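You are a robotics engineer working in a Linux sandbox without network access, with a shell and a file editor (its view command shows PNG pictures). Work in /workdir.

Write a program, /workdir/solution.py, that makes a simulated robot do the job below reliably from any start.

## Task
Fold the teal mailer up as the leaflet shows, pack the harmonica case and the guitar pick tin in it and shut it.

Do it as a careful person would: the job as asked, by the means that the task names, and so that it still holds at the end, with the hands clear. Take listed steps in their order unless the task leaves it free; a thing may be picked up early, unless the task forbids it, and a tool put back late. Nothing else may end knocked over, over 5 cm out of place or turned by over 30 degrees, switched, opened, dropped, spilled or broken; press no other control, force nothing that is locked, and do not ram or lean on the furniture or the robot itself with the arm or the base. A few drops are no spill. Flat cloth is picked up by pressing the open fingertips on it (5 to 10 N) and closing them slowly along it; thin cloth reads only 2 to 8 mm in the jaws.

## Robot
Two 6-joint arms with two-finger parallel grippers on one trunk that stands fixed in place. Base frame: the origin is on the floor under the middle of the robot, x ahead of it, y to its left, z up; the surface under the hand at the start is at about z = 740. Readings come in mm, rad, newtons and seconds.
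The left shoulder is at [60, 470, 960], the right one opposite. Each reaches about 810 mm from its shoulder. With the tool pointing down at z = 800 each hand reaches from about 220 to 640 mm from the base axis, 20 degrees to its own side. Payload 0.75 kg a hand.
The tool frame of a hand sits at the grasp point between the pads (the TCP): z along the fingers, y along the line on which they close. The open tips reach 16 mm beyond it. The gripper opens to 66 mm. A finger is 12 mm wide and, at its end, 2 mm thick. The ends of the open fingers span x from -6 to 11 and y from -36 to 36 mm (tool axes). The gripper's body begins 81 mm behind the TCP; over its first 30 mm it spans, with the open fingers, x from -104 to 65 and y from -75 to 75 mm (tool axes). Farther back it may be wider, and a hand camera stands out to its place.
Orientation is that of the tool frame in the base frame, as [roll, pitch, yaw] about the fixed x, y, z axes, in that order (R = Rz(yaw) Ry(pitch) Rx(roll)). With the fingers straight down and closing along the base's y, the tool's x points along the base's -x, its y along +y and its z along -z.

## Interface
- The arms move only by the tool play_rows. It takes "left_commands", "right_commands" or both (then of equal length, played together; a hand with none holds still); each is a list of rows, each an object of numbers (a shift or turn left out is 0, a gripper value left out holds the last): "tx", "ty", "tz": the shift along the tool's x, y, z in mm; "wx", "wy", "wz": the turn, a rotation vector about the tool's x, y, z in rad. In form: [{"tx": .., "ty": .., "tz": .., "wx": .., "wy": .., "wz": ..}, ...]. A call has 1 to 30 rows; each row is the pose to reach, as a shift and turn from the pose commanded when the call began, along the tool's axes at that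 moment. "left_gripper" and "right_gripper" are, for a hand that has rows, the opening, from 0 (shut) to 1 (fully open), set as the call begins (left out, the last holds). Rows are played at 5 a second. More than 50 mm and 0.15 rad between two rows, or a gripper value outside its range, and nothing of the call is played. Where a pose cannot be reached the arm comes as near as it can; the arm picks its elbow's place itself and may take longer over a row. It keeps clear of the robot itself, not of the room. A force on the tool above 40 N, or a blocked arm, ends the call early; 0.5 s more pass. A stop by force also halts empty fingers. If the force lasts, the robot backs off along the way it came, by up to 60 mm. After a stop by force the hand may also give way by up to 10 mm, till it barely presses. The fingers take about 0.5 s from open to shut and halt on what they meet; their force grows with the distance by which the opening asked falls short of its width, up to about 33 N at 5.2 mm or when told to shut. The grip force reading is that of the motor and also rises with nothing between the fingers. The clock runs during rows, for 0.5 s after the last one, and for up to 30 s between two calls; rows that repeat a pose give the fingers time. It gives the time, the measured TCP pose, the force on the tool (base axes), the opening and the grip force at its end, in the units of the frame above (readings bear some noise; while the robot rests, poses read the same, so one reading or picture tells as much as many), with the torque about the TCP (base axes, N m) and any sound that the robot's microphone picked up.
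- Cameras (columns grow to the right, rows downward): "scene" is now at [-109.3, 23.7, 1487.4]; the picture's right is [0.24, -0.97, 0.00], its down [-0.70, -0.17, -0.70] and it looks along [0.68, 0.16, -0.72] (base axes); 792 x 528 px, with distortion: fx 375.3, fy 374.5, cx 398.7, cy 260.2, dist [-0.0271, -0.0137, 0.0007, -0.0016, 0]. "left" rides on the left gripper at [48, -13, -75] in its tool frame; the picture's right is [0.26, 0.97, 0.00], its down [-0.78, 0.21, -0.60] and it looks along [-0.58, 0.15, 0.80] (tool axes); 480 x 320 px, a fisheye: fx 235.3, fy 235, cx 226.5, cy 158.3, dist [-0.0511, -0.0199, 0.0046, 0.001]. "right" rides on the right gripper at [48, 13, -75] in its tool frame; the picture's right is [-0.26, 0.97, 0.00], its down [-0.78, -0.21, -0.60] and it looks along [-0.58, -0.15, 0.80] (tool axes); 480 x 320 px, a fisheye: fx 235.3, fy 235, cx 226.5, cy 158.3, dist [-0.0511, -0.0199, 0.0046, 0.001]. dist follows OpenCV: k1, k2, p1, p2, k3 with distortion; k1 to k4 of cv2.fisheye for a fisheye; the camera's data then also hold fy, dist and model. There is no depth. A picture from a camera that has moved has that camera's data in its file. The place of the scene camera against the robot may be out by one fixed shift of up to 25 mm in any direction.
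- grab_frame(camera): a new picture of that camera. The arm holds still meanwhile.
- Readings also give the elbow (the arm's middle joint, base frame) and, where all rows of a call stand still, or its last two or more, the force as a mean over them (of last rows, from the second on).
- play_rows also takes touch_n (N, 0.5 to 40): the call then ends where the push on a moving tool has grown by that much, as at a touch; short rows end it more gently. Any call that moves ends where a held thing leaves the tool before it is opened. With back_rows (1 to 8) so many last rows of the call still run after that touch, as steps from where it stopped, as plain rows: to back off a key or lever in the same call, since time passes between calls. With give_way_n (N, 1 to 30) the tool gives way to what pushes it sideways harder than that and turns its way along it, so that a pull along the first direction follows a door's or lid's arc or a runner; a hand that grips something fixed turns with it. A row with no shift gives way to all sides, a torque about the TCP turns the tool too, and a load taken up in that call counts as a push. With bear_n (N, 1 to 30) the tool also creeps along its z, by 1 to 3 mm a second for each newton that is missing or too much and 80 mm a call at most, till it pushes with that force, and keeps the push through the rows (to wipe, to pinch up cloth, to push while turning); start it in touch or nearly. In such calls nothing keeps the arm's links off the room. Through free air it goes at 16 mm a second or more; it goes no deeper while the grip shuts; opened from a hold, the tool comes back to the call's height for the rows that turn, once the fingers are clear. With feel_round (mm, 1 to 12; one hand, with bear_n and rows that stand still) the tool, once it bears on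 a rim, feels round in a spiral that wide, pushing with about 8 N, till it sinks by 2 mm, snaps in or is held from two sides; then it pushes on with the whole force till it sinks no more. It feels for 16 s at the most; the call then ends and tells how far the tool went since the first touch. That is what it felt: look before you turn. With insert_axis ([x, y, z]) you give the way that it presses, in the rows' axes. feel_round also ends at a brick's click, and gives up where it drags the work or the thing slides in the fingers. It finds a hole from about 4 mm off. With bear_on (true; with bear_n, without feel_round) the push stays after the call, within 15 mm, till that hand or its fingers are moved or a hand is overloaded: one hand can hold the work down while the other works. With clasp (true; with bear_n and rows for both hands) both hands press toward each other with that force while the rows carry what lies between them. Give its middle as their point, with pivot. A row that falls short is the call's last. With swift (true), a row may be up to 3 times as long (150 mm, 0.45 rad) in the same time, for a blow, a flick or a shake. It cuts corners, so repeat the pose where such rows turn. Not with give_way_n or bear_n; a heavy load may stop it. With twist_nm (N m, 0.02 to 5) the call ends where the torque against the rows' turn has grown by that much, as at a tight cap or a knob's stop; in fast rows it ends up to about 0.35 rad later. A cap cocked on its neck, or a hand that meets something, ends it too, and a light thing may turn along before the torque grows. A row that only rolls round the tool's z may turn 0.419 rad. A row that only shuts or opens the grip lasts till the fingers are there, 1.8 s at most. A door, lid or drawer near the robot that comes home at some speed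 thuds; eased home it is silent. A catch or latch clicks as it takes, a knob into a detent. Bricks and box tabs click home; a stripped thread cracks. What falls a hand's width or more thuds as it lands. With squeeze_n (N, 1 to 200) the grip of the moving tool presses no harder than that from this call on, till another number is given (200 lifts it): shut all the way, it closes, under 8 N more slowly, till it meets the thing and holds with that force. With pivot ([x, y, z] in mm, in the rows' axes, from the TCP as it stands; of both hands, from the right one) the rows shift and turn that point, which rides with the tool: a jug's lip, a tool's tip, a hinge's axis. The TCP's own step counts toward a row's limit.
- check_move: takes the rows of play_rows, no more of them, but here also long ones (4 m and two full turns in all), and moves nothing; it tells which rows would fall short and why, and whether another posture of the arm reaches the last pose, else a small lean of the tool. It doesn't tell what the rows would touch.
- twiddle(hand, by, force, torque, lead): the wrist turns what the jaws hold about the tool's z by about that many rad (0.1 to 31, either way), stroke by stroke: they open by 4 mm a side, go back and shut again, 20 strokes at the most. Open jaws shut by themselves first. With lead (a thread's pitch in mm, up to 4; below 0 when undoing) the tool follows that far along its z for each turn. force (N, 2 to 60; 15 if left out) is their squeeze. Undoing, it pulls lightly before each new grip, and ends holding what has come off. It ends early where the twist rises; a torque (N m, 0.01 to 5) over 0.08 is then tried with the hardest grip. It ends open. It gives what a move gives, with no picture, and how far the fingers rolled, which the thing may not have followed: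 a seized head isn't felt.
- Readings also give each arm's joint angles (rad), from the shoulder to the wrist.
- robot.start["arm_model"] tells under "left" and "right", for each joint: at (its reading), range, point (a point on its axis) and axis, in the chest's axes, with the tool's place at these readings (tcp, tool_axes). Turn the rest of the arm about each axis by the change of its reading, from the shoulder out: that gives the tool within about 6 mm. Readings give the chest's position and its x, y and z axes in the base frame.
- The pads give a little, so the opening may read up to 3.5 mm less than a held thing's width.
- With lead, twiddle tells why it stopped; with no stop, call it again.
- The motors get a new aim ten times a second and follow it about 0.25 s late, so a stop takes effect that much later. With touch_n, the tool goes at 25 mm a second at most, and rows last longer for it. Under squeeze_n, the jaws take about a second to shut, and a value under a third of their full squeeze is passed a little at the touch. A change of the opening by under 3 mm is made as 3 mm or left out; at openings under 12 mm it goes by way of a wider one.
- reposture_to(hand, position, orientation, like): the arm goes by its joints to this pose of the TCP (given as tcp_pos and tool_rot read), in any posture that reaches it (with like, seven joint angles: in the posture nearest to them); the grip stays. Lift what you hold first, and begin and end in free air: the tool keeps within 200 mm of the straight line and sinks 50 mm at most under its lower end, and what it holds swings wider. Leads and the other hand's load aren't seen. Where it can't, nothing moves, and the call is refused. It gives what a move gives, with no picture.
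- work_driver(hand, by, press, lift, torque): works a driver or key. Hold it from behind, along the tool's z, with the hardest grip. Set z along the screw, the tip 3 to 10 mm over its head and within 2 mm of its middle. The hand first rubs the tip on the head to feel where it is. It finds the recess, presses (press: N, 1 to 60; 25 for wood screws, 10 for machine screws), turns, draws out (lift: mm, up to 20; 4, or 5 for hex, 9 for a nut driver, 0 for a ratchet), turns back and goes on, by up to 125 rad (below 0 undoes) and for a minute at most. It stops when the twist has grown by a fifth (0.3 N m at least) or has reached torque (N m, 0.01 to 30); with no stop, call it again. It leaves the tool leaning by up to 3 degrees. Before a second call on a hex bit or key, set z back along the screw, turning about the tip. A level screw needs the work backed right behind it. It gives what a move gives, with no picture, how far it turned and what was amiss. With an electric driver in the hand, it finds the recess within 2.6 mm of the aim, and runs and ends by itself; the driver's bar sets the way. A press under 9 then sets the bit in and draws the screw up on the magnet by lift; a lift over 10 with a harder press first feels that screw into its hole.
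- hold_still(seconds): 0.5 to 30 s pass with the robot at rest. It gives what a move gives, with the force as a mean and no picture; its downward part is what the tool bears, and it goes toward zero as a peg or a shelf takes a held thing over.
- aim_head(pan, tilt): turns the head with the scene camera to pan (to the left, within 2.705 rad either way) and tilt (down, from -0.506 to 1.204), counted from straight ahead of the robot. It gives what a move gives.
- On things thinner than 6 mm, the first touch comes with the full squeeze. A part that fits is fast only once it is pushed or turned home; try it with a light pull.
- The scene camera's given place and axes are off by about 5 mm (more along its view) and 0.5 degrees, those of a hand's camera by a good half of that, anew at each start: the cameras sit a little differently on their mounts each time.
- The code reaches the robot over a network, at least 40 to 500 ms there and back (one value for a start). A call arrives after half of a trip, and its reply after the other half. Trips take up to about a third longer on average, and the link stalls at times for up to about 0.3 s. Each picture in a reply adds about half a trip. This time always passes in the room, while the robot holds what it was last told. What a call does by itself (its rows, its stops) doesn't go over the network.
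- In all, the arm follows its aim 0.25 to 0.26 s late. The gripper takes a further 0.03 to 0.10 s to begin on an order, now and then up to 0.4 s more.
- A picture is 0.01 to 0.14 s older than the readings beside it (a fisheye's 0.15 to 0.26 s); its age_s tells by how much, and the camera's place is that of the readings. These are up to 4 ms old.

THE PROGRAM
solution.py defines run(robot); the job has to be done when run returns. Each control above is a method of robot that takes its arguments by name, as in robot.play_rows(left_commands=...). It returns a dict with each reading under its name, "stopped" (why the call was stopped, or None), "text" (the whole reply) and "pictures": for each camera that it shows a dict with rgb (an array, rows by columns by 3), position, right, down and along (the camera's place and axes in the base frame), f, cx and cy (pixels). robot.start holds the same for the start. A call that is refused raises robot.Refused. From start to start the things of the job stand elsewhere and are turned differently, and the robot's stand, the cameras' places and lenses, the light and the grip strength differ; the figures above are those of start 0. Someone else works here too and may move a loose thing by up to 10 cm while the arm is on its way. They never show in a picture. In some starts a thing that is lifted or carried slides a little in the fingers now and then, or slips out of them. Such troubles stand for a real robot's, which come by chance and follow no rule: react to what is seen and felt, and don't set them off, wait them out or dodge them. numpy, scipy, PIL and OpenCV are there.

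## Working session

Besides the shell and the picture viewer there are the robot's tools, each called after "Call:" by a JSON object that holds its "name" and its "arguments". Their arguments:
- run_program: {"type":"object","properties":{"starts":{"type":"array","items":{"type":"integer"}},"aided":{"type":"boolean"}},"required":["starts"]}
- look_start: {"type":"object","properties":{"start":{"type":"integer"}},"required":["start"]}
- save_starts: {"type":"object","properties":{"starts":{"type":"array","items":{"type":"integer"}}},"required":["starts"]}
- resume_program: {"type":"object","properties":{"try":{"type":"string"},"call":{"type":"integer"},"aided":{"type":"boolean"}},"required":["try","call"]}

Start 0 reads:
time_s: 0.0
left_tcp_pos: [317.6, 154.7, 1028.4]
left_tool_rot: [3.129, -0.009, 3.138]
left_contact_force: [0.2, 0.5, -0.4]
left_wrist_torque: [-0.02, 0.01, -0.02]
left_width: 65.9
left_grasp_force: 0.1
left_joint angles: [0.887, 0.175, 0.0, 1.454, 0.0, 1.529, 0.883]
left_elbow: [130.1, 384.0, 1244.8]
right_tcp_pos: [371.0, -190.6, 1027.2]
right_tool_rot: [-3.131, -0.01, -3.136]
right_contact_force: [-1.1, -0.5, -0.2]
right_wrist_torque: [-0.02, -0.03, -0.02]
right_width: 65.9
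right_grasp_force: 0.2
right_joint angles: [0.731, 0.213, 0.0, 1.405, 0.0, 1.539, 0.726]
right_elbow: [149.9, -389.0, 1241.1]
chest position: [-0.0, -0.1, 960.1]
chest axes: [[1.0, -0.0002, 0.0], [0.0002, 1.0, 0.0], [0.0, 0.0, 1.0]]
head pan, tilt: [0.237, 0.799]
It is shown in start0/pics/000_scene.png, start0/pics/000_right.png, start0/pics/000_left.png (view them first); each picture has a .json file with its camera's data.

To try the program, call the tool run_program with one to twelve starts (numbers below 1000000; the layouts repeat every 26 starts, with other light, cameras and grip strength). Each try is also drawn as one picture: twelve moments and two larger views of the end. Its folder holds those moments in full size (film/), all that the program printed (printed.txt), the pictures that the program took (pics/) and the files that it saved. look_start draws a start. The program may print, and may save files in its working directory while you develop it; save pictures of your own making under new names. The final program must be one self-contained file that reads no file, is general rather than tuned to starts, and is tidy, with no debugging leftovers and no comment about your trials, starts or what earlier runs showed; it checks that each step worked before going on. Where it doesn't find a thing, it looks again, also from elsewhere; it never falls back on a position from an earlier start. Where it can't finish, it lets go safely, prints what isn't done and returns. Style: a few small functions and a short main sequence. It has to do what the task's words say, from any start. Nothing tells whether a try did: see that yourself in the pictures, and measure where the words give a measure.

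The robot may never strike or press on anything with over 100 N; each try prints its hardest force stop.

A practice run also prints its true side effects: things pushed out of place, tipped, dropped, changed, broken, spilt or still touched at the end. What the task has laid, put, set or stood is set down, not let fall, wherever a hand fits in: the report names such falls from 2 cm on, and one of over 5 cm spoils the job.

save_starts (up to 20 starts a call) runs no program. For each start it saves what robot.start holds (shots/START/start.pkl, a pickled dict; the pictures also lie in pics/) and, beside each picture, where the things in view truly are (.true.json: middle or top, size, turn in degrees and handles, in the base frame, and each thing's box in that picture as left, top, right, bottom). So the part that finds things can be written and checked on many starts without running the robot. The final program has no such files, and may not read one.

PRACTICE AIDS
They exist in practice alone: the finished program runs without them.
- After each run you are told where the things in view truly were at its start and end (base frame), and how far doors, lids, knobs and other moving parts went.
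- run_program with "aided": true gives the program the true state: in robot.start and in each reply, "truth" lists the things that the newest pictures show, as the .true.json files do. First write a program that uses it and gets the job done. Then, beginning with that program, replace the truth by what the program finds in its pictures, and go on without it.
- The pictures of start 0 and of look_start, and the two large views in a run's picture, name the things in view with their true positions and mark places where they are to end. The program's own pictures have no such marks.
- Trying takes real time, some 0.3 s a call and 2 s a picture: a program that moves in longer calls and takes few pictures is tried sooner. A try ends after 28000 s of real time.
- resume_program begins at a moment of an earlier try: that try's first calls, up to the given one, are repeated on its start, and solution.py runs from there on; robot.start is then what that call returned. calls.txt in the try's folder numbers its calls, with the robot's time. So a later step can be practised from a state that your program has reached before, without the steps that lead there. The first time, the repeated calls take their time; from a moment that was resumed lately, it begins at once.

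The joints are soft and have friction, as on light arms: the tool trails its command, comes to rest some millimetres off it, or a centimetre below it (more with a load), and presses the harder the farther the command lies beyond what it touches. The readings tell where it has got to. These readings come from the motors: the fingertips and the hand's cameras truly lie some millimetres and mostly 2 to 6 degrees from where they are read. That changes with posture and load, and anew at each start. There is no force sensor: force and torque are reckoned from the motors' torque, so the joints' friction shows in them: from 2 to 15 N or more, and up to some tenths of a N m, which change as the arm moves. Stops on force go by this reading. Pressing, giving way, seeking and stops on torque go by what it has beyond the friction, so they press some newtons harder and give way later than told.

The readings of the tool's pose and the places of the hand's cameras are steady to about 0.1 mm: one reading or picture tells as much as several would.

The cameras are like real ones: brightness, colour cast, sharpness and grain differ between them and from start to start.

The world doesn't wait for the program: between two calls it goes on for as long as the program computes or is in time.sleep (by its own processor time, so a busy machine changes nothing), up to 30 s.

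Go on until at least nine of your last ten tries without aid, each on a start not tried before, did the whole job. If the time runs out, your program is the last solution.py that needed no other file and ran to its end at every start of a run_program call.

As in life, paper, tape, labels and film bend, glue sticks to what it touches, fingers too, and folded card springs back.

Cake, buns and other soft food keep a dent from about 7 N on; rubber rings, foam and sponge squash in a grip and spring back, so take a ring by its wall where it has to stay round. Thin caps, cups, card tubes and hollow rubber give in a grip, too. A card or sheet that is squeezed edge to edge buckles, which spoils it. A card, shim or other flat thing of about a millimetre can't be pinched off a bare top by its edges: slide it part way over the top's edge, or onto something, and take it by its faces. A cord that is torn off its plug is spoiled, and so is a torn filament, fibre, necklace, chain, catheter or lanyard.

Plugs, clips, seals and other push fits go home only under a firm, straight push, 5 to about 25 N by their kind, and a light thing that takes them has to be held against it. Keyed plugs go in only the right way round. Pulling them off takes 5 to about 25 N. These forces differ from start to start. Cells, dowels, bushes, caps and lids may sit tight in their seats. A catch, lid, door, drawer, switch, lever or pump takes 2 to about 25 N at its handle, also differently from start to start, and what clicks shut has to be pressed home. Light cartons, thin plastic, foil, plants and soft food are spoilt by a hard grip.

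```bash
cd /workdir; ls -laR . | head -60; cat start0/pics/*.json; nproc; python3 --version
```

```text
.:
total 16
drwxr-xr-x  4 agent agent 4096 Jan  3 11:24 .
drwxr-xr-x 22 root  root  4096 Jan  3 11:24 ..
drwxr-xr-x  2 agent agent 4096 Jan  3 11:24 pics
drwxr-xr-x  3 agent agent 4096 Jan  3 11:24 start0

./pics:
total 8
drwxr-xr-x 2 agent agent 4096 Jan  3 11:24 .
drwxr-xr-x 4 agent agent 4096 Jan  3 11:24 ..

./start0:
total 12
drwxr-xr-x 3 agent agent 4096 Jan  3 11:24 .
drwxr-xr-x 4 agent agent 4096 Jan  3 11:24 ..
drwxr-xr-x 2 agent agent 4096 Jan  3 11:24 pics

./start0/pics:
total 1076
drwxr-xr-x 2 agent agent   4096 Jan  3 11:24 .
drwxr-xr-x 3 agent agent   4096 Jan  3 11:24 ..
-rw-r--r-- 1 agent agent    271 Jan  1  1970 000_left.json
-rw-r--r-- 1 agent agent 218923 Jan  1  1970 000_left.png
-rw-r--r-- 1 agent agent    273 Jan  1  1970 000_right.json
-rw-r--r-- 1 agent agent 224059 Jan  1  1970 000_right.png
-rw-r--r-- 1 agent agent    274 Jan  1  1970 000_scene.json
-rw-r--r-- 1 agent agent 631156 Jan  1  1970 000_scene.png
{"position": [269.2, 141.3, 1102.6], "right": [-0.2535, 0.9672, 0.0142], "down": [0.7807, 0.196, 0.5934], "along": [0.5712, 0.1615, -0.8047], "f": 235.3, "cx": 226.5, "cy": 158.3, "fy": 235.0, "dist": [-0.0511, -0.0199, 0.0046, 0.001], "model": "fisheye", "age_s": 0.207}{"position": [323.8, -176.4, 1101.1], "right": [0.2507, 0.968, -0.0114], "down": [0.7826, -0.1956, 0.5909], "along": [0.5698, -0.1571, -0.8066], "f": 235.3, "cx": 226.5, "cy": 158.3, "fy": 235.0, "dist": [-0.0511, -0.0199, 0.0046, 0.001], "model": "fisheye", "age_s": 0.22}{"position": [-109.3, 23.7, 1487.4], "right": [0.2355, -0.9719, 0.0], "down": [-0.6973, -0.169, -0.6966], "along": [0.677, 0.1641, -0.7175], "f": 375.3, "cx": 398.7, "cy": 260.2, "fy": 374.5, "dist": [-0.0271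, -0.0137, 0.0007, -0.0016, 0], "model": "radial", "age_s": 0.048}2
Python 3.13.15
```

View /workdir/start0/pics/000_scene.png

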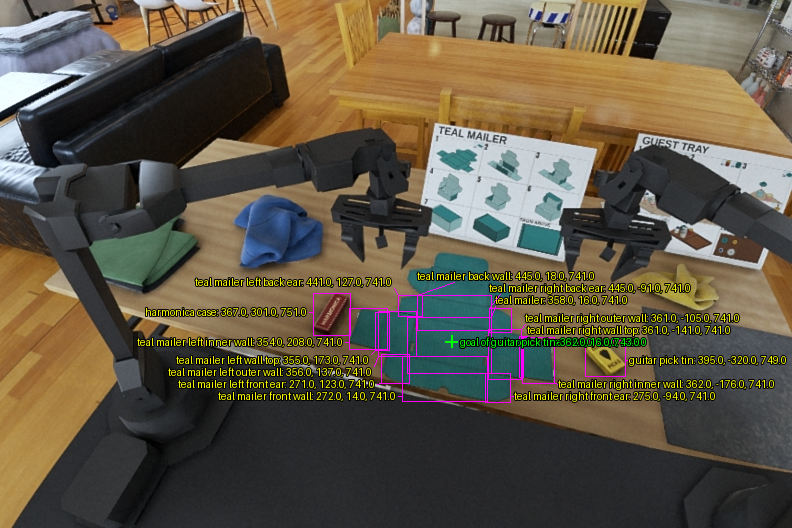

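View /workdir/start0/pics/000_right.png

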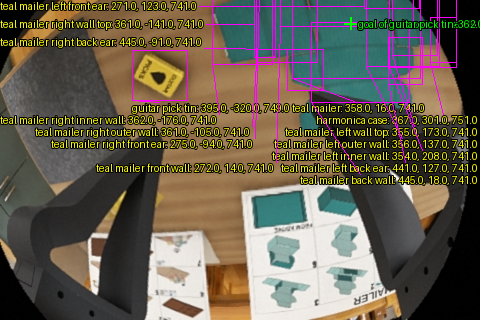

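View /workdir/start0/pics/000_left.png

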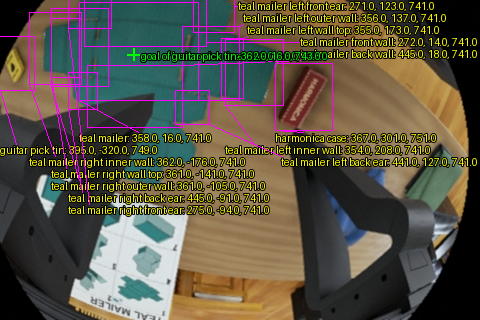

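Call:
{"name": "save_starts", "arguments": {"starts": [0,1,2,3,4,5,6,7,8,9,10,11,12]}}

```text
shots/0: start.pkl, pics/000_scene.true.json, pics/000_right.true.json, pics/000_left.true.json
shots/1: start.pkl, pics/000_scene.true.json, pics/000_right.true.json, pics/000_left.true.json
shots/2: start.pkl, pics/000_scene.true.json, pics/000_right.true.json, pics/000_left.true.json
shots/3: start.pkl, pics/000_scene.true.json, pics/000_right.true.json, pics/000_left.true.json
shots/4: start.pkl, pics/000_scene.true.json, pics/000_right.true.json, pics/000_left.true.json
shots/5: start.pkl, pics/000_scene.true.json, pics/000_right.true.json, pics/000_left.true.json
shots/6: start.pkl, pics/000_scene.true.json, pics/000_right.true.json, pics/000_left.true.json
shots/7: start.pkl, pics/000_scene.true.json, pics/000_right.true.json, pics/000_left.true.json
shots/8: start.pkl, pics/000_scene.true.json, pics/000_right.true.json, pics/000_left.true.json
shots/9: start.pkl, pics/000_scene.true.json, pics/000_right.true.json, pics/000_left.true.json
shots/10: start.pkl, pics/000_scene.true.json, pics/000_right.true.json, pics/000_left.true.json
shots/11: start.pkl, pics/000_scene.true.json, pics/000_right.true.json, pics/000_left.true.json
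shots/12: start.pkl, pics/000_scene.true.json, pics/000_right.true.json, pics/000_left.true.json
```

```bash
cd /workdir; ls shots/0 shots/0/pics; cat shots/0/pics/000_scene.true.json; python3 -c "
import pickle
d=pickle.load(open('shots/0/start.pkl','rb'))
for k,v in d.items():
    if k=='pictures':
        for c,p in v.items(): print(c,{a:(b if a!='rgb' else b.shape) for a,b in p.items()})
    else: print(k,':',v)
"
```

```text
shots/0:
pics
start.pkl

shots/0/pics:
000_left.json
000_left.png
000_left.true.json
000_right.json
000_right.png
000_right.true.json
000_scene.json
000_scene.png
000_scene.true.json
{"time_s": 0.0, "things": [{"name": "teal mailer", "centre": [358.0, 16.0, 741.0], "size": [176.0, 108.0, 3.0], "yaw": -89.0, "tilt": 0, "foot_top_z": [740.0, 743.0], "box": [407, 317, 491, 373]}, {"name": "harmonica case", "centre": [367.0, 301.0, 751.0], "size": [40.0, 108.0, 22.0], "yaw": -97.0, "tilt": 0, "foot_top_z": [740.0, 762.0], "box": [313, 293, 350, 335]}, {"name": "teal mailer inside", "top": [362.0, 16.0, 743.0], "size": [132.0, 81.0], "yaw": -89.0}, {"name": "guitar pick tin", "centre": [395.0, -320.0, 749.0], "size": [46.0, 72.0, 18.0], "yaw": -50.0, "tilt": 0, "foot_top_z": [740.0, 758.0], "box": [585, 340, 625, 376]}, {"name": "teal mailer right inner wall", "centre": [362.0, -176.0, 741.0], "handles": [[362.0, -200.0, 741.0]], "moves": "turns", "axis": [-1.0, -0.02, 0.0], "pivot": [361.0, -144.0, 741.0], "now": 0.0, "shut_open": [90.0, 0.0], "box": [522, 337, 554, 383]}, {"name": "teal mailer right wall top", "centre": [361.0, -141.0, 741.0], "moves": "turns", "axis": [-1.0, -0.02, 0.0], "pivot": [361.0, -137.0, 741.0], "now": 0.0, "shut_open": [90.0, 0.0], "box": [519, 336, 523, 377]}, {"name": "teal mailer left wall top", "centre": [355.0, 173.0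, 741.0], "moves": "turns", "axis": [1.0, 0.02, 0.0], "pivot": [355.0, 169.0, 741.0], "now": 0.0, "shut_open": [90.0, 0.0], "box": [375, 312, 389, 350]}, {"name": "teal mailer left outer wall", "centre": [356.0, 137.0, 741.0], "moves": "turns", "axis": [1.0, 0.02, 0.0], "pivot": [356.0, 104.0, 741.0], "now": -0.0, "shut_open": [90.0, 0.0], "box": [378, 311, 416, 356]}, {"name": "teal mailer left front ear", "centre": [271.0, 123.0, 741.0], "handles": [[274.0, 141.0, 741.0]], "moves": "turns", "axis": [1.0, 0.02, 0.0], "pivot": [269.0, 99.0, 741.0], "now": -0.0, "shut_open": [90.0, 0.0], "box": [381, 354, 409, 383]}, {"name": "teal mailer left inner wall", "centre": [354.0, 208.0, 741.0], "handles": [[354.0, 232.0, 741.0]], "moves": "turns", "axis": [1.0, 0.02, 0.0], "pivot": [355.0, 176.0, 741.0], "now": 0.0, "shut_open": [90.0, 0.0], "box": [349, 308, 387, 349]}, {"name": "teal mailer right outer wall", "centre": [361.0, -105.0, 741.0], "moves": "turns", "axis": [-1.0, -0.02, 0.0], "pivot": [360.0, -72.0, 741.0], "now": -0.0, "shut_open": [90.0, 0.0], "box": [488, 329, 521, 379]}, {"name": "teal mailer right back ear", "centre": [445.0, -91.0, 741.0], "handles": [[442.0, -109.0, 741.0]], "moves": "turns", "axis": [-1.0, -0.02, 0.0], "pivot": [447.0, -67.0, 741.0], "now": 0.0, "shut_open": [90.0, 0.0], "box": [489, 308, 511, 332]}, {"name": "teal mailer left back ear", "centre": [441.0, 127.0, 741.0], "handles": [[437.0, 145.0, 741.0]], "moves": "turns", "axis": [1.0, 0.02, 0.0], "pivot": [444.0, 103.0, 741.0], "now": 0.0, "shut_open": [90.0, 0.0], "box": [398, 295, 422, 316]}, {"name": "teal mailer right front ear", "centre": [275.0, -94.0, 741.0], "handles": [[279.0, -112.0, 741.0]], "moves": "turns", "axis": [-1.0, -0.02, 0.0], "pivot": [273.0, -71.0, 741.0], "now": -0.0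, "shut_open": [90.0, 0.0], "box": [485, 373, 510, 402]}, {"name": "teal mailer front wall", "centre": [272.0, 14.0, 741.0], "moves": "turns", "axis": [-0.02, 1.0, 0.0], "pivot": [304.0, 15.0, 741.0], "now": 0.0, "shut_open": [90.0, 0.0], "box": [402, 356, 487, 401]}, {"name": "teal mailer back wall", "centre": [445.0, 18.0, 741.0], "moves": "turns", "axis": [0.02, -1.0, 0.0], "pivot": [412.0, 17.0, 741.0], "now": -0.0, "shut_open": [90.0, 0.0], "box": [417, 295, 491, 330]}]}stopped : None
text : time_s: 0.0
left_tcp_pos: [317.6, 154.7, 1028.4]
left_tool_rot: [3.129, -0.009, 3.138]
left_contact_force: [0.2, 0.5, -0.4]
left_wrist_torque: [-0.02, 0.01, -0.02]
left_width: 65.9
left_grasp_force: 0.1
left_joint angles: [0.887, 0.175, 0.0, 1.454, 0.0, 1.529, 0.883]
left_elbow: [130.1, 384.0, 1244.8]
right_tcp_pos: [371.0, -190.6, 1027.2]
right_tool_rot: [-3.131, -0.01, -3.136]
right_contact_force: [-1.1, -0.5, -0.2]
right_wrist_torque: [-0.02, -0.03, -0.02]
right_width: 65.9
right_grasp_force: 0.2
right_joint angles: [0.731, 0.213, 0.0, 1.405, 0.0, 1.539, 0.726]
right_elbow: [149.9, -389.0, 1241.1]
chest position: [-0.0, -0.1, 960.1]
chest axes: [[1.0, -0.0002, 0.0], [0.0002, 1.0, 0.0], [0.0, 0.0, 1.0]]
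head pan, tilt: [0.237, 0.799]
time_s : 0.0
left_tcp_pos : [317.6, 154.7, 1028.4]
left_tool_rot : [3.129, -0.009, 3.138]
left_contact_force : [0.2, 0.5, -0.4]
left_wrist_torque : [-0.02, 0.01, -0.02]
left_width : 65.9
left_grasp_force : 0.1
left_joint angles : [0.887, 0.175, 0.0, 1.454, 0.0, 1.529, 0.883]
left_elbow : [130.1, 384.0, 1244.8]
right_tcp_pos : [371.0, -190.6, 1027.2]
right_tool_rot : [-3.131, -0.01, -3.136]
right_contact_force : [-1.1, -0.5, -0.2]
right_wrist_torque : [-0.02, -0.03, -0.02]
right_width : 65.9
right_grasp_force : 0.2
right_joint angles : [0.731, 0.213, 0.0, 1.405, 0.0, 1.539, 0.726]
right_elbow : [149.9, -389.0, 1241.1]
chest position : [-0.0, -0.1, 960.1]
chest axes : [[1.0, -0.0002, 0.0], [0.0002, 1.0, 0.0], [0.0, 0.0, 1.0]]
head pan, tilt : [0.237, 0.799]
scene {'position': array([-109.3,   23.7, 1487.4]), 'right': array([ 0.2355, -0.9719,  0.    ]), 'down': array([-0.6973, -0.169 , -0.6966]), 'along': array([ 0.677 ,  0.1641, -0.7175]), 'f': 375.3, 'cx': 398.7, 'cy': 260.2, 'fy': 374.5, 'dist': array([-0.0271, -0.0137,  0.0007, -0.0016,  0.    ]), 'model': 'radial', 'age_s': 0.048, 'rgb': (528, 792, 3)}
right {'position': array([ 323.8, -176.4, 1101.1]), 'right': array([ 0.2507,  0.968 , -0.0114]), 'down': array([ 0.7826, -0.1956,  0.5909]), 'along': array([ 0.5698, -0.1571, -0.8066]), 'f': 235.3, 'cx': 226.5, 'cy': 158.3, 'fy': 235.0, 'dist': array([-0.0511, -0.0199,  0.0046,  0.001 ]), 'model': 'fisheye', 'age_s': 0.22, 'rgb': (320, 480, 3)}
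left {'position': array([ 269.2,  141.3, 1102.6]), 'right': array([-0.2535,  0.9672,  0.0142]), 'down': array([0.7807, 0.196 , 0.5934]), 'along': array([ 0.5712,  0.1615, -0.8047]), 'f': 235.3, 'cx': 226.5, 'cy': 158.3, 'fy': 235.0, 'dist': array([-0.0511, -0.0199,  0.0046,  0.001 ]), 'model': 'fisheye', 'age_s': 0.207, 'rgb': (320, 480, 3)}
arm_model : {'left': {'at': [0.8861, 0.17453, 0.00017, 1.45351, -0.00052, 1.52961, 0.88279], 'range': [[-3.05433, 3.05433], [-1.81514, 1.22173], [0.0, 0.0], [0.03491, 3.10669], [-3.05433, 3.05433], [-1.8326, 2.19911], [-3.05433, 3.05433]], 'point': [[60.0, 470.0, -48.1], [60.0, 470.0, 0.0], [60.0, 470.0, 0.0], [130.0, 384.2, 285.1], [256.3, 229.5, 273.6], [319.4, 152.2, 267.9], [318.4, 153.5, 163.2]], 'axis': [[0.0, 0.0, -1.0], [0.7746, 0.6324, 0.0], [0.0, 0.0, 0.0], [0.7746, 0.6324, 0.0], [-0.6314, 0.7734, 0.0573], [0.7747, 0.6324, 0.0005], [0.0098, -0.0127, 0.9999]], 'slides': [False, False, False, False, False, False, False], 'tcp': [317.6, 154.7, 68.2], 'tool_axes': [[-1.0, 0.0025, 0.0091], [0.0026, 0.9999, 0.0127], [-0.009, 0.0127, -0.9999]]}, 'right': {'at': [0.73199, 0.21241, 0.00017, 1.40429, 0.0007, 1.54025, 0.72623], 'range': [[-3.05433, 3.05433], [-1.81514, 1.22173], [0.0, 0.0], [0.03491, 3.10669], [-3.05433, 3.05433], [-1.8326, 2.19911], [-3.05433, 3.05433]], 'point': [[60.0, -470.0, -48.0], [60.0, -470.0, 0.0], [60.0, -470.0, 0.0], [150.3, -388.8, 280.7], [298.9, -255.3, 271.5], [373.2, -188.5, 267.0], [372.0, -189.5, 162.2]], 'axis': [[0.0, 0.0, 1.0], [-0.6684, 0.7438, 0.0], [0.0, 0.0, 0.0], [-0.6684, 0.7438, 0.0], [0.7431, 0.6677, -0.0458], [-0.6683, 0.7439, 0.0007], [-0.0118, -0.0097, -0.9999]], 'slides': [False, False, False, False, False, False, False], 'tcp': [371.0, -190.5, 67.2], 'tool_axes': [[-0.9999, -0.0049,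 0.0111], [-0.005, 0.9999, -0.0096], [-0.011, -0.0097, -0.9999]]}}
```

View /workdir/shots/0/pics/000_scene.png

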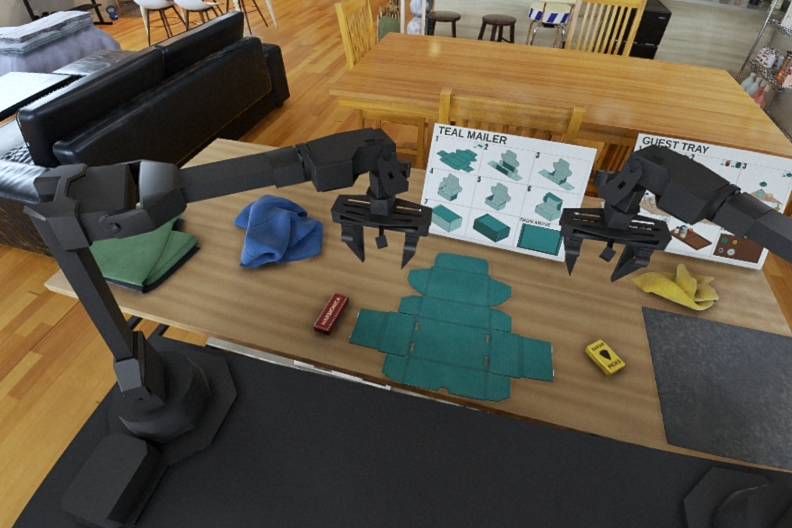

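```bash
cd /workdir; mkdir -p v; python3 -c "
from PIL import Image
im=Image.open('shots/0/pics/000_scene.png')
a=im.crop((410,115,610,265)).resize((1200,900),Image.LANCZOS);a.save('v/leaf.png')
a=im.crop((300,240,640,420)).resize((1360,720),Image.LANCZOS);a.save('v/blank.png')
W=Image.new('RGB',(792*2,528*3))
for i in range(6):
    W.paste(Image.open(f'shots/{i+1}/pics/000_scene.png'),((i%2)*792,(i//2)*528))
W.save('v/m1.png')
W=Image.new('RGB',(792*2,528*3))
for i in range(6):
    W.paste(Image.open(f'shots/{i+7}/pics/000_scene.png'),((i%2)*792,(i//2)*528))
W.save('v/m2.png')
"
python3 -c "
import json
for s in range(13):
    d=json.load(open(f'/workdir/shots/{s}/pics/000_scene.true.json'))
    print(s)
    for t in d['things']:
        if 'size' in t: print('   ',t['name'],t.get('centre',t.get('top')),t['size'],t['yaw'])
    print('    ',[t['name'][12:] for t in d['things'] if 'size' not in t])
"
```

```text
0
    teal mailer [358.0, 16.0, 741.0] [176.0, 108.0, 3.0] -89.0
    harmonica case [367.0, 301.0, 751.0] [40.0, 108.0, 22.0] -97.0
    teal mailer inside [362.0, 16.0, 743.0] [132.0, 81.0] -89.0
    guitar pick tin [395.0, -320.0, 749.0] [46.0, 72.0, 18.0] -50.0
     ['right inner wall', 'right wall top', 'left wall top', 'left outer wall', 'left front ear', 'left inner wall', 'right outer wall', 'right back ear', 'left back ear', 'right front ear', 'front wall', 'back wall']
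1
    teal mailer [258.0, 12.0, 741.0] [176.0, 108.0, 3.0] -107.0
    harmonica case [332.0, 406.0, 751.0] [40.0, 108.0, 22.0] 26.0
    teal mailer inside [262.0, 10.0, 743.0] [132.0, 81.0] -107.0
    guitar pick tin [302.0, -288.0, 749.0] [46.0, 72.0, 18.0] -73.0
     ['left wall top', 'left inner wall', 'left outer wall', 'right back ear', 'right outer wall', 'back wall', 'right wall top', 'left back ear', 'left front ear', 'right lid wing', 'right inner wall', 'right front ear']
2
    teal mailer [308.0, -106.0, 741.0] [176.0, 108.0, 3.0] -132.0
    harmonica case [432.0, 252.0, 751.0] [40.0, 108.0, 22.0] 154.0
    teal mailer inside [311.0, -109.0, 743.0] [132.0, 81.0] -132.0
    guitar pick tin [312.0, -372.0, 749.0] [46.0, 72.0, 18.0] -19.0
     ['lid', 'right lid wing', 'tuck flap', 'left front ear', 'left outer wall', 'left wall top', 'back wall', 'right back ear', 'left inner wall', 'left lid wing', 'front wall', 'left back ear']
3
    teal mailer [328.0, 12.0, 741.0] [176.0, 108.0, 3.0] -75.0
    harmonica case [290.0, 334.0, 751.0] [40.0, 108.0, 22.0] -75.0
    teal mailer inside [332.0, 13.0, 743.0] [132.0, 81.0] -75.0
    guitar pick tin [409.0, -323.0, 749.0] [46.0, 72.0, 18.0] -116.0
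     ['left outer wall', 'left wall top', 'left back ear', 'left inner wall', 'left front ear', 'back wall', 'left lid wing', 'right outer wall', 'right front ear', 'right wall top', 'front wall', 'right inner wall']
4
    teal mailer [364.0, 138.0, 741.0] [176.0, 108.0, 3.0] -87.0
    harmonica case [354.0, 484.0, 751.0] [40.0, 108.0, 22.0] 56.0
    teal mailer inside [368.0, 138.0, 743.0] [132.0, 81.0] -87.0
    guitar pick tin [419.0, -151.0, 749.0] [46.0, 72.0, 18.0] -44.0
     ['right front ear', 'right outer wall', 'right wall top', 'right inner wall', 'front wall', 'right back ear', 'back wall', 'left front ear', 'left inner wall', 'left wall top', 'left outer wall', 'right lid wing']
5
    teal mailer [342.0, 0.0, 741.0] [176.0, 108.0, 3.0] -85.0
    harmonica case [300.0, 343.0, 751.0] [40.0, 108.0, 22.0] -178.0
    teal mailer inside [346.0, 1.0, 743.0] [132.0, 81.0] -85.0
    guitar pick tin [305.0, -315.0, 749.0] [46.0, 72.0, 18.0] 169.0
     ['right outer wall', 'right wall top', 'right front ear', 'right inner wall', 'right back ear', 'left front ear', 'front wall', 'left outer wall', 'left wall top', 'back wall', 'left inner wall', 'right lid wing']
6
    teal mailer [429.0, 88.0, 741.0] [176.0, 108.0, 3.0] -48.0
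    harmonica case [404.0, 413.0, 751.0] [40.0, 108.0, 22.0] -172.0
    teal mailer inside [432.0, 91.0, 743.0] [132.0, 81.0] -48.0
    guitar pick tin [453.0, -245.0, 749.0] [46.0, 72.0, 18.0] 150.0
     ['front wall', 'right front ear', 'left front ear', 'left wall top', 'left outer wall', 'left back ear', 'left inner wall', 'right outer wall', 'right wall top', 'left lid wing', 'back wall', 'right inner wall']
7
    teal mailer [370.0, 9.0, 741.0] [176.0, 108.0, 3.0] -58.0
    harmonica case [336.0, 350.0, 751.0] [40.0, 108.0, 22.0] -66.0
    teal mailer inside [373.0, 11.0, 743.0] [132.0, 81.0] -58.0
    guitar pick tin [345.0, -268.0, 749.0] [46.0, 72.0, 18.0] -44.0
     ['left outer wall', 'left wall top', 'left back ear', 'left inner wall', 'right front ear', 'front wall', 'left front ear', 'right outer wall', 'left lid wing', 'right wall top', 'back wall', 'right inner wall']
8
    teal mailer [372.0, -13.0, 741.0] [176.0, 108.0, 3.0] -134.0
    harmonica case [370.0, 323.0, 751.0] [40.0, 108.0, 22.0] 110.0
    teal mailer inside [375.0, -16.0, 743.0] [132.0, 81.0] -134.0
    guitar pick tin [316.0, -311.0, 749.0] [46.0, 72.0, 18.0] -68.0
     ['left front ear', 'front wall', 'left outer wall', 'left wall top', 'right back ear', 'left inner wall', 'right outer wall', 'right front ear', 'right wall top', 'right inner wall', 'right lid wing', 'left back ear']
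9
    teal mailer [351.0, 6.0, 741.0] [176.0, 108.0, 3.0] -119.0
    harmonica case [298.0, 367.0, 751.0] [40.0, 108.0, 22.0] 36.0
    teal mailer inside [354.0, 4.0, 743.0] [132.0, 81.0] -119.0
    guitar pick tin [361.0, -298.0, 749.0] [46.0, 72.0, 18.0] 15.0
     ['right outer wall', 'right back ear', 'right wall top', 'back wall', 'right inner wall', 'right front ear', 'right lid wing', 'left front ear', 'front wall', 'left inner wall', 'left wall top', 'left outer wall']
10
    teal mailer [285.0, -74.0, 741.0] [176.0, 108.0, 3.0] -64.0
    harmonica case [410.0, 313.0, 751.0] [40.0, 108.0, 22.0] 60.0
    teal mailer inside [289.0, -72.0, 743.0] [132.0, 81.0] -64.0
    guitar pick tin [310.0, -355.0, 749.0] [46.0, 72.0, 18.0] -140.0
     ['left back ear', 'left lid wing', 'back wall', 'lid', 'left outer wall', 'right inner wall', 'left wall top', 'right wall top', 'right outer wall', 'left inner wall', 'tuck flap', 'right back ear']
11
    teal mailer [410.0, 76.0, 741.0] [176.0, 108.0, 3.0] -53.0
    harmonica case [408.0, 436.0, 751.0] [40.0, 108.0, 22.0] 106.0
    teal mailer inside [413.0, 78.0, 743.0] [132.0, 81.0] -53.0
    guitar pick tin [374.0, -218.0, 749.0] [46.0, 72.0, 18.0] -98.0
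     ['right front ear', 'front wall', 'right outer wall', 'right wall top', 'right inner wall', 'left front ear', 'left back ear', 'right back ear', 'left lid wing', 'left wall top', 'back wall', 'left inner wall']
12
    teal mailer [326.0, -19.0, 741.0] [176.0, 108.0, 3.0] -69.0
    harmonica case [279.0, 373.0, 751.0] [40.0, 108.0, 22.0] -6.0
    teal mailer inside [330.0, -18.0, 743.0] [132.0, 81.0] -69.0
    guitar pick tin [421.0, -290.0, 749.0] [46.0, 72.0, 18.0] 99.0
     ['left wall top', 'left back ear', 'left inner wall', 'left outer wall', 'front wall', 'left lid wing', 'right front ear', 'left front ear', 'right outer wall', 'back wall', 'right wall top', 'lid']
```

View /workdir/v/leaf.png

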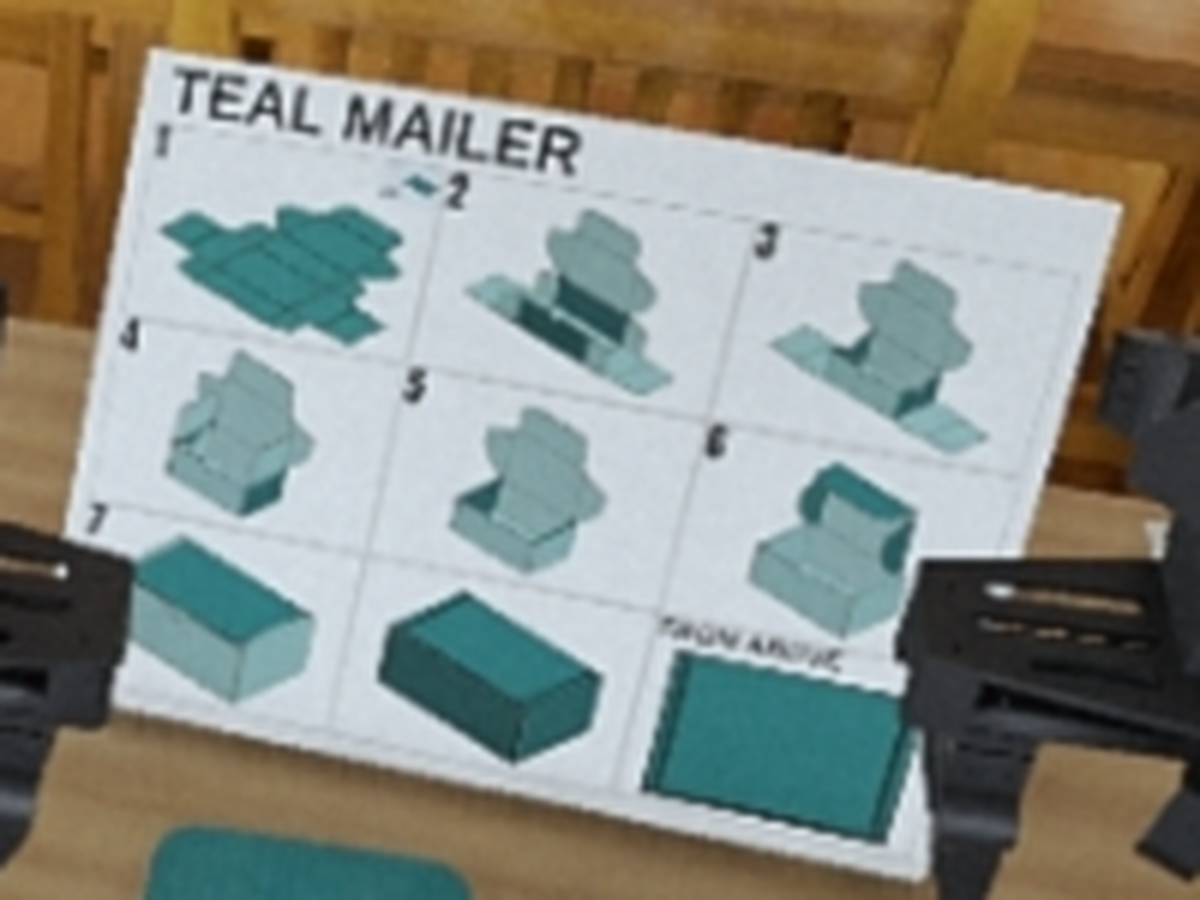

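View /workdir/v/blank.png

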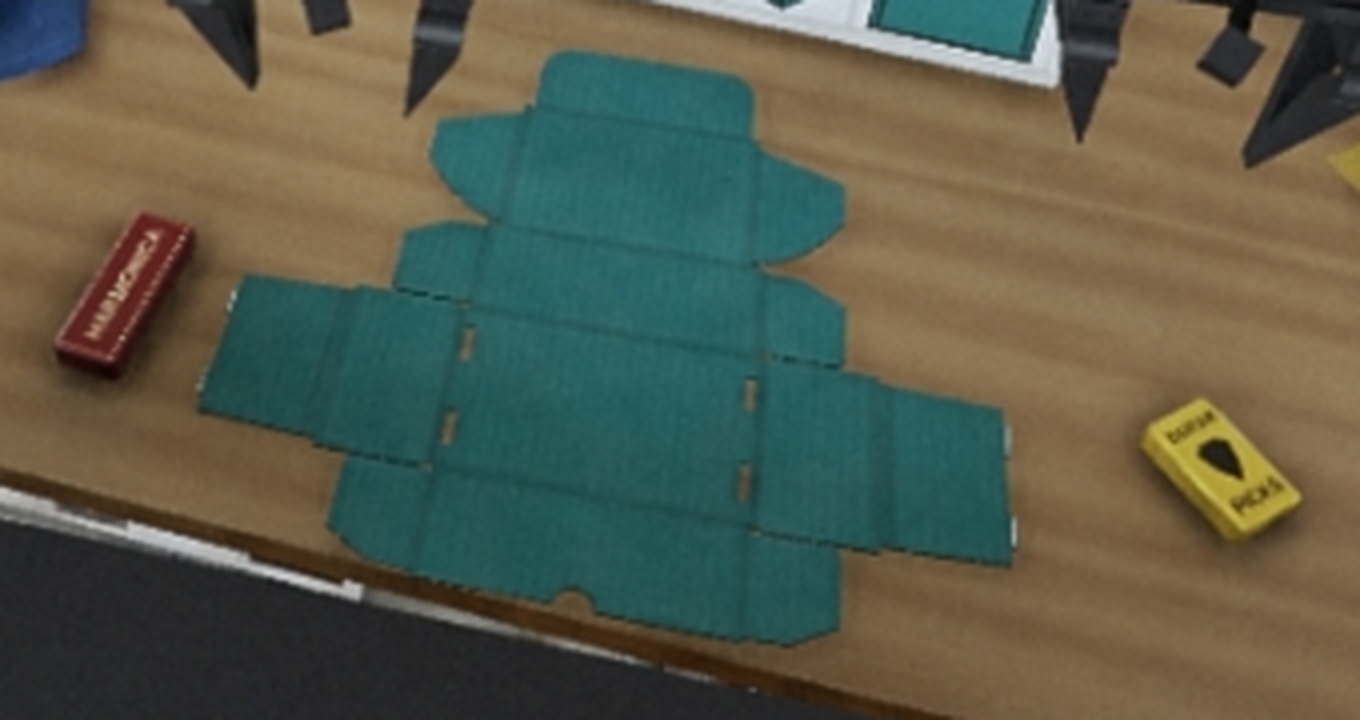

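View /workdir/v/m1.png

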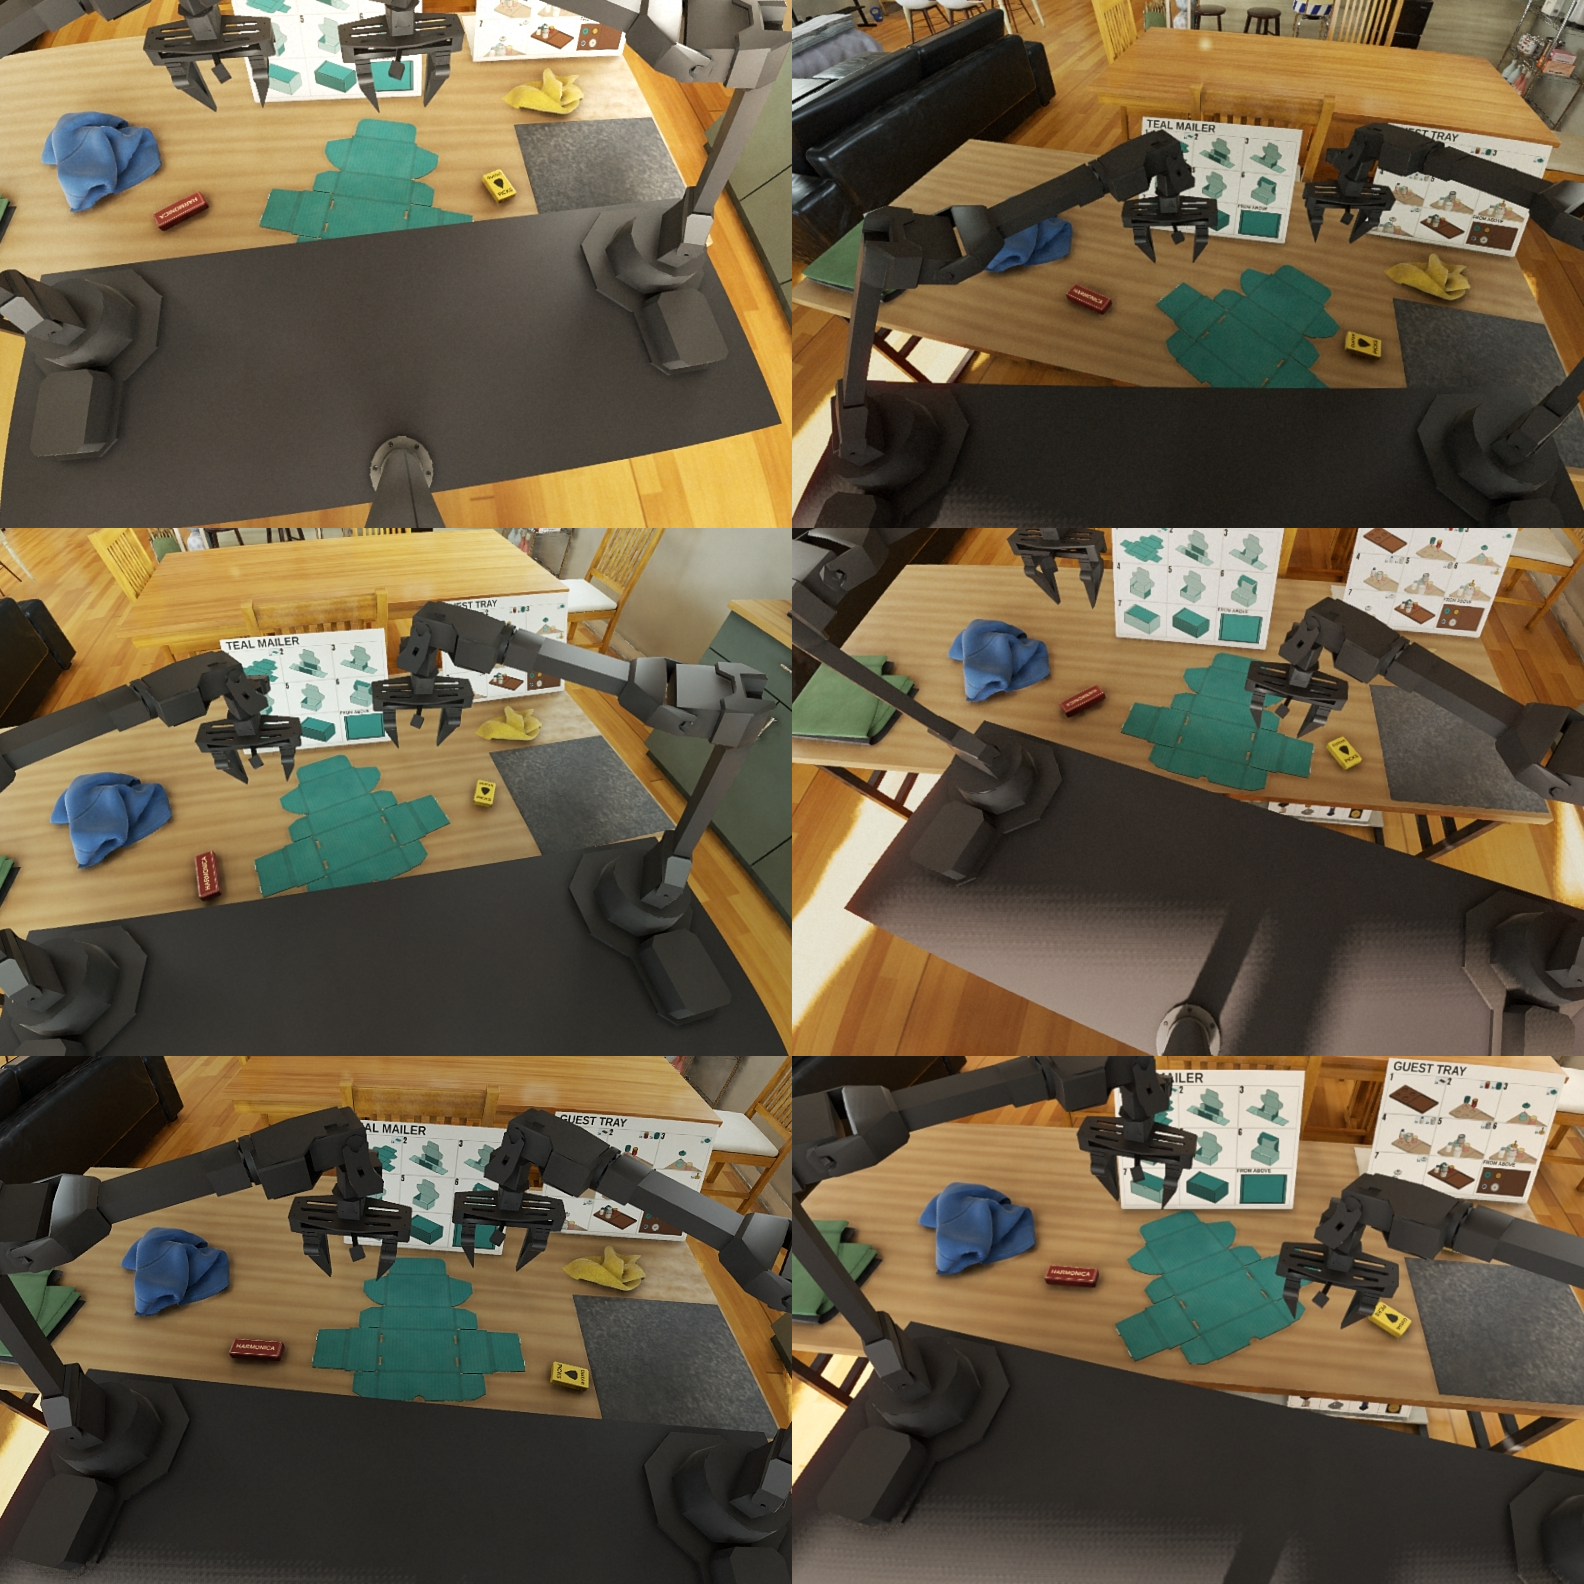

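View /workdir/v/m2.png

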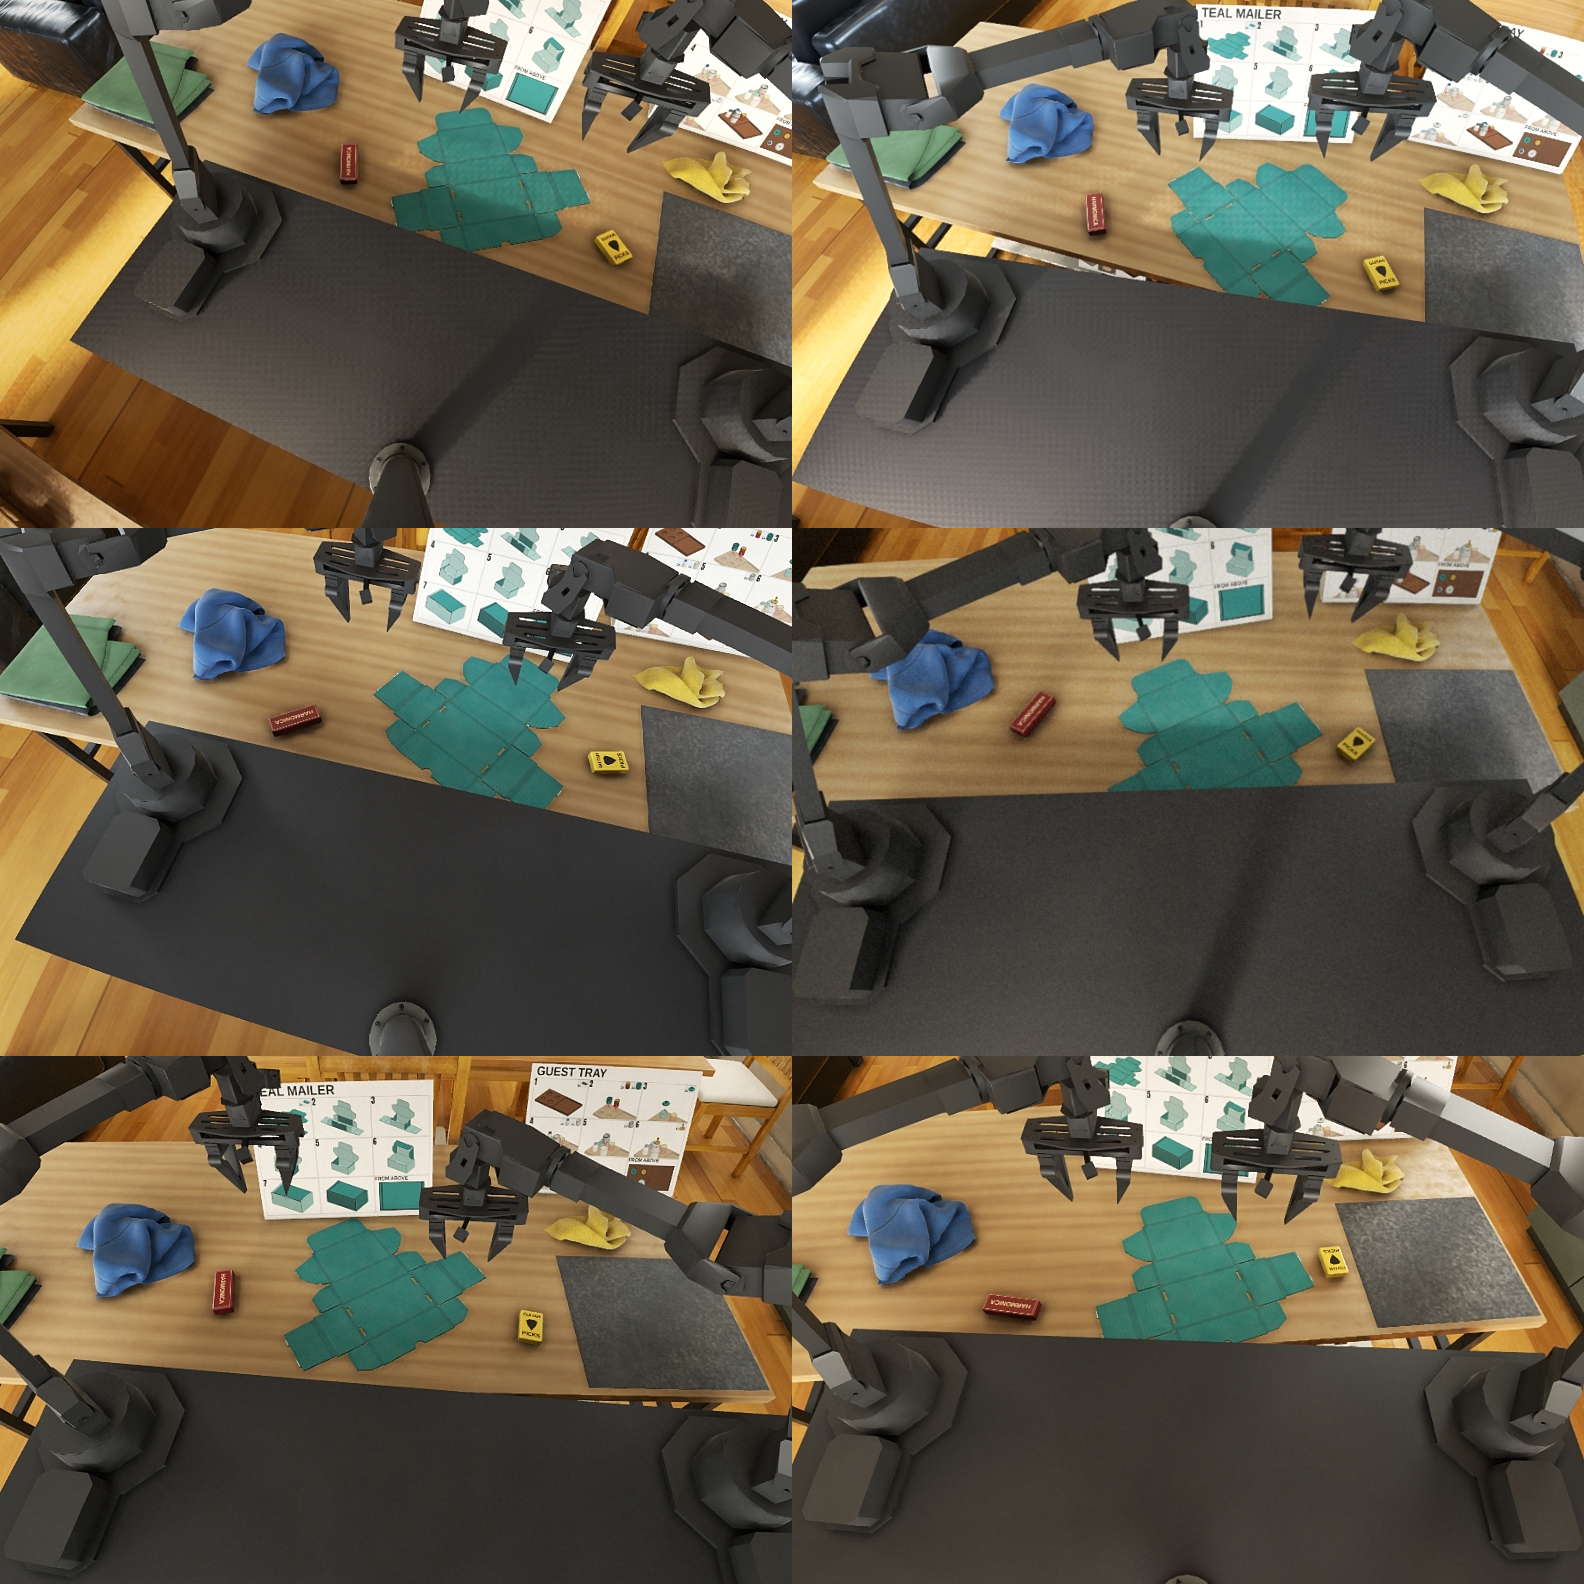

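Call:
{"name": "save_starts", "arguments": {"starts": [13,14,15,16,17,18,19,20,21,22,23,24,25]}}

```text
shots/13: start.pkl, pics/000_scene.true.json, pics/000_right.true.json, pics/000_left.true.json
shots/14: start.pkl, pics/000_scene.true.json, pics/000_right.true.json, pics/000_left.true.json
shots/15: start.pkl, pics/000_scene.true.json, pics/000_right.true.json, pics/000_left.true.json
shots/16: start.pkl, pics/000_scene.true.json, pics/000_right.true.json, pics/000_left.true.json
shots/17: start.pkl, pics/000_scene.true.json, pics/000_right.true.json, pics/000_left.true.json
shots/18: start.pkl, pics/000_scene.true.json, pics/000_right.true.json, pics/000_left.true.json
shots/19: start.pkl, pics/000_scene.true.json, pics/000_right.true.json, pics/000_left.true.json
shots/20: start.pkl, pics/000_scene.true.json, pics/000_right.true.json, pics/000_left.true.json
shots/21: start.pkl, pics/000_scene.true.json, pics/000_right.true.json, pics/000_left.true.json
shots/22: start.pkl, pics/000_scene.true.json, pics/000_right.true.json, pics/000_left.true.json
shots/23: start.pkl, pics/000_scene.true.json, pics/000_right.true.json, pics/000_left.true.json
shots/24: start.pkl, pics/000_scene.true.json, pics/000_right.true.json, pics/000_left.true.json
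shots/25: start.pkl, pics/000_scene.true.json, pics/000_right.true.json, pics/000_left.true.json
```

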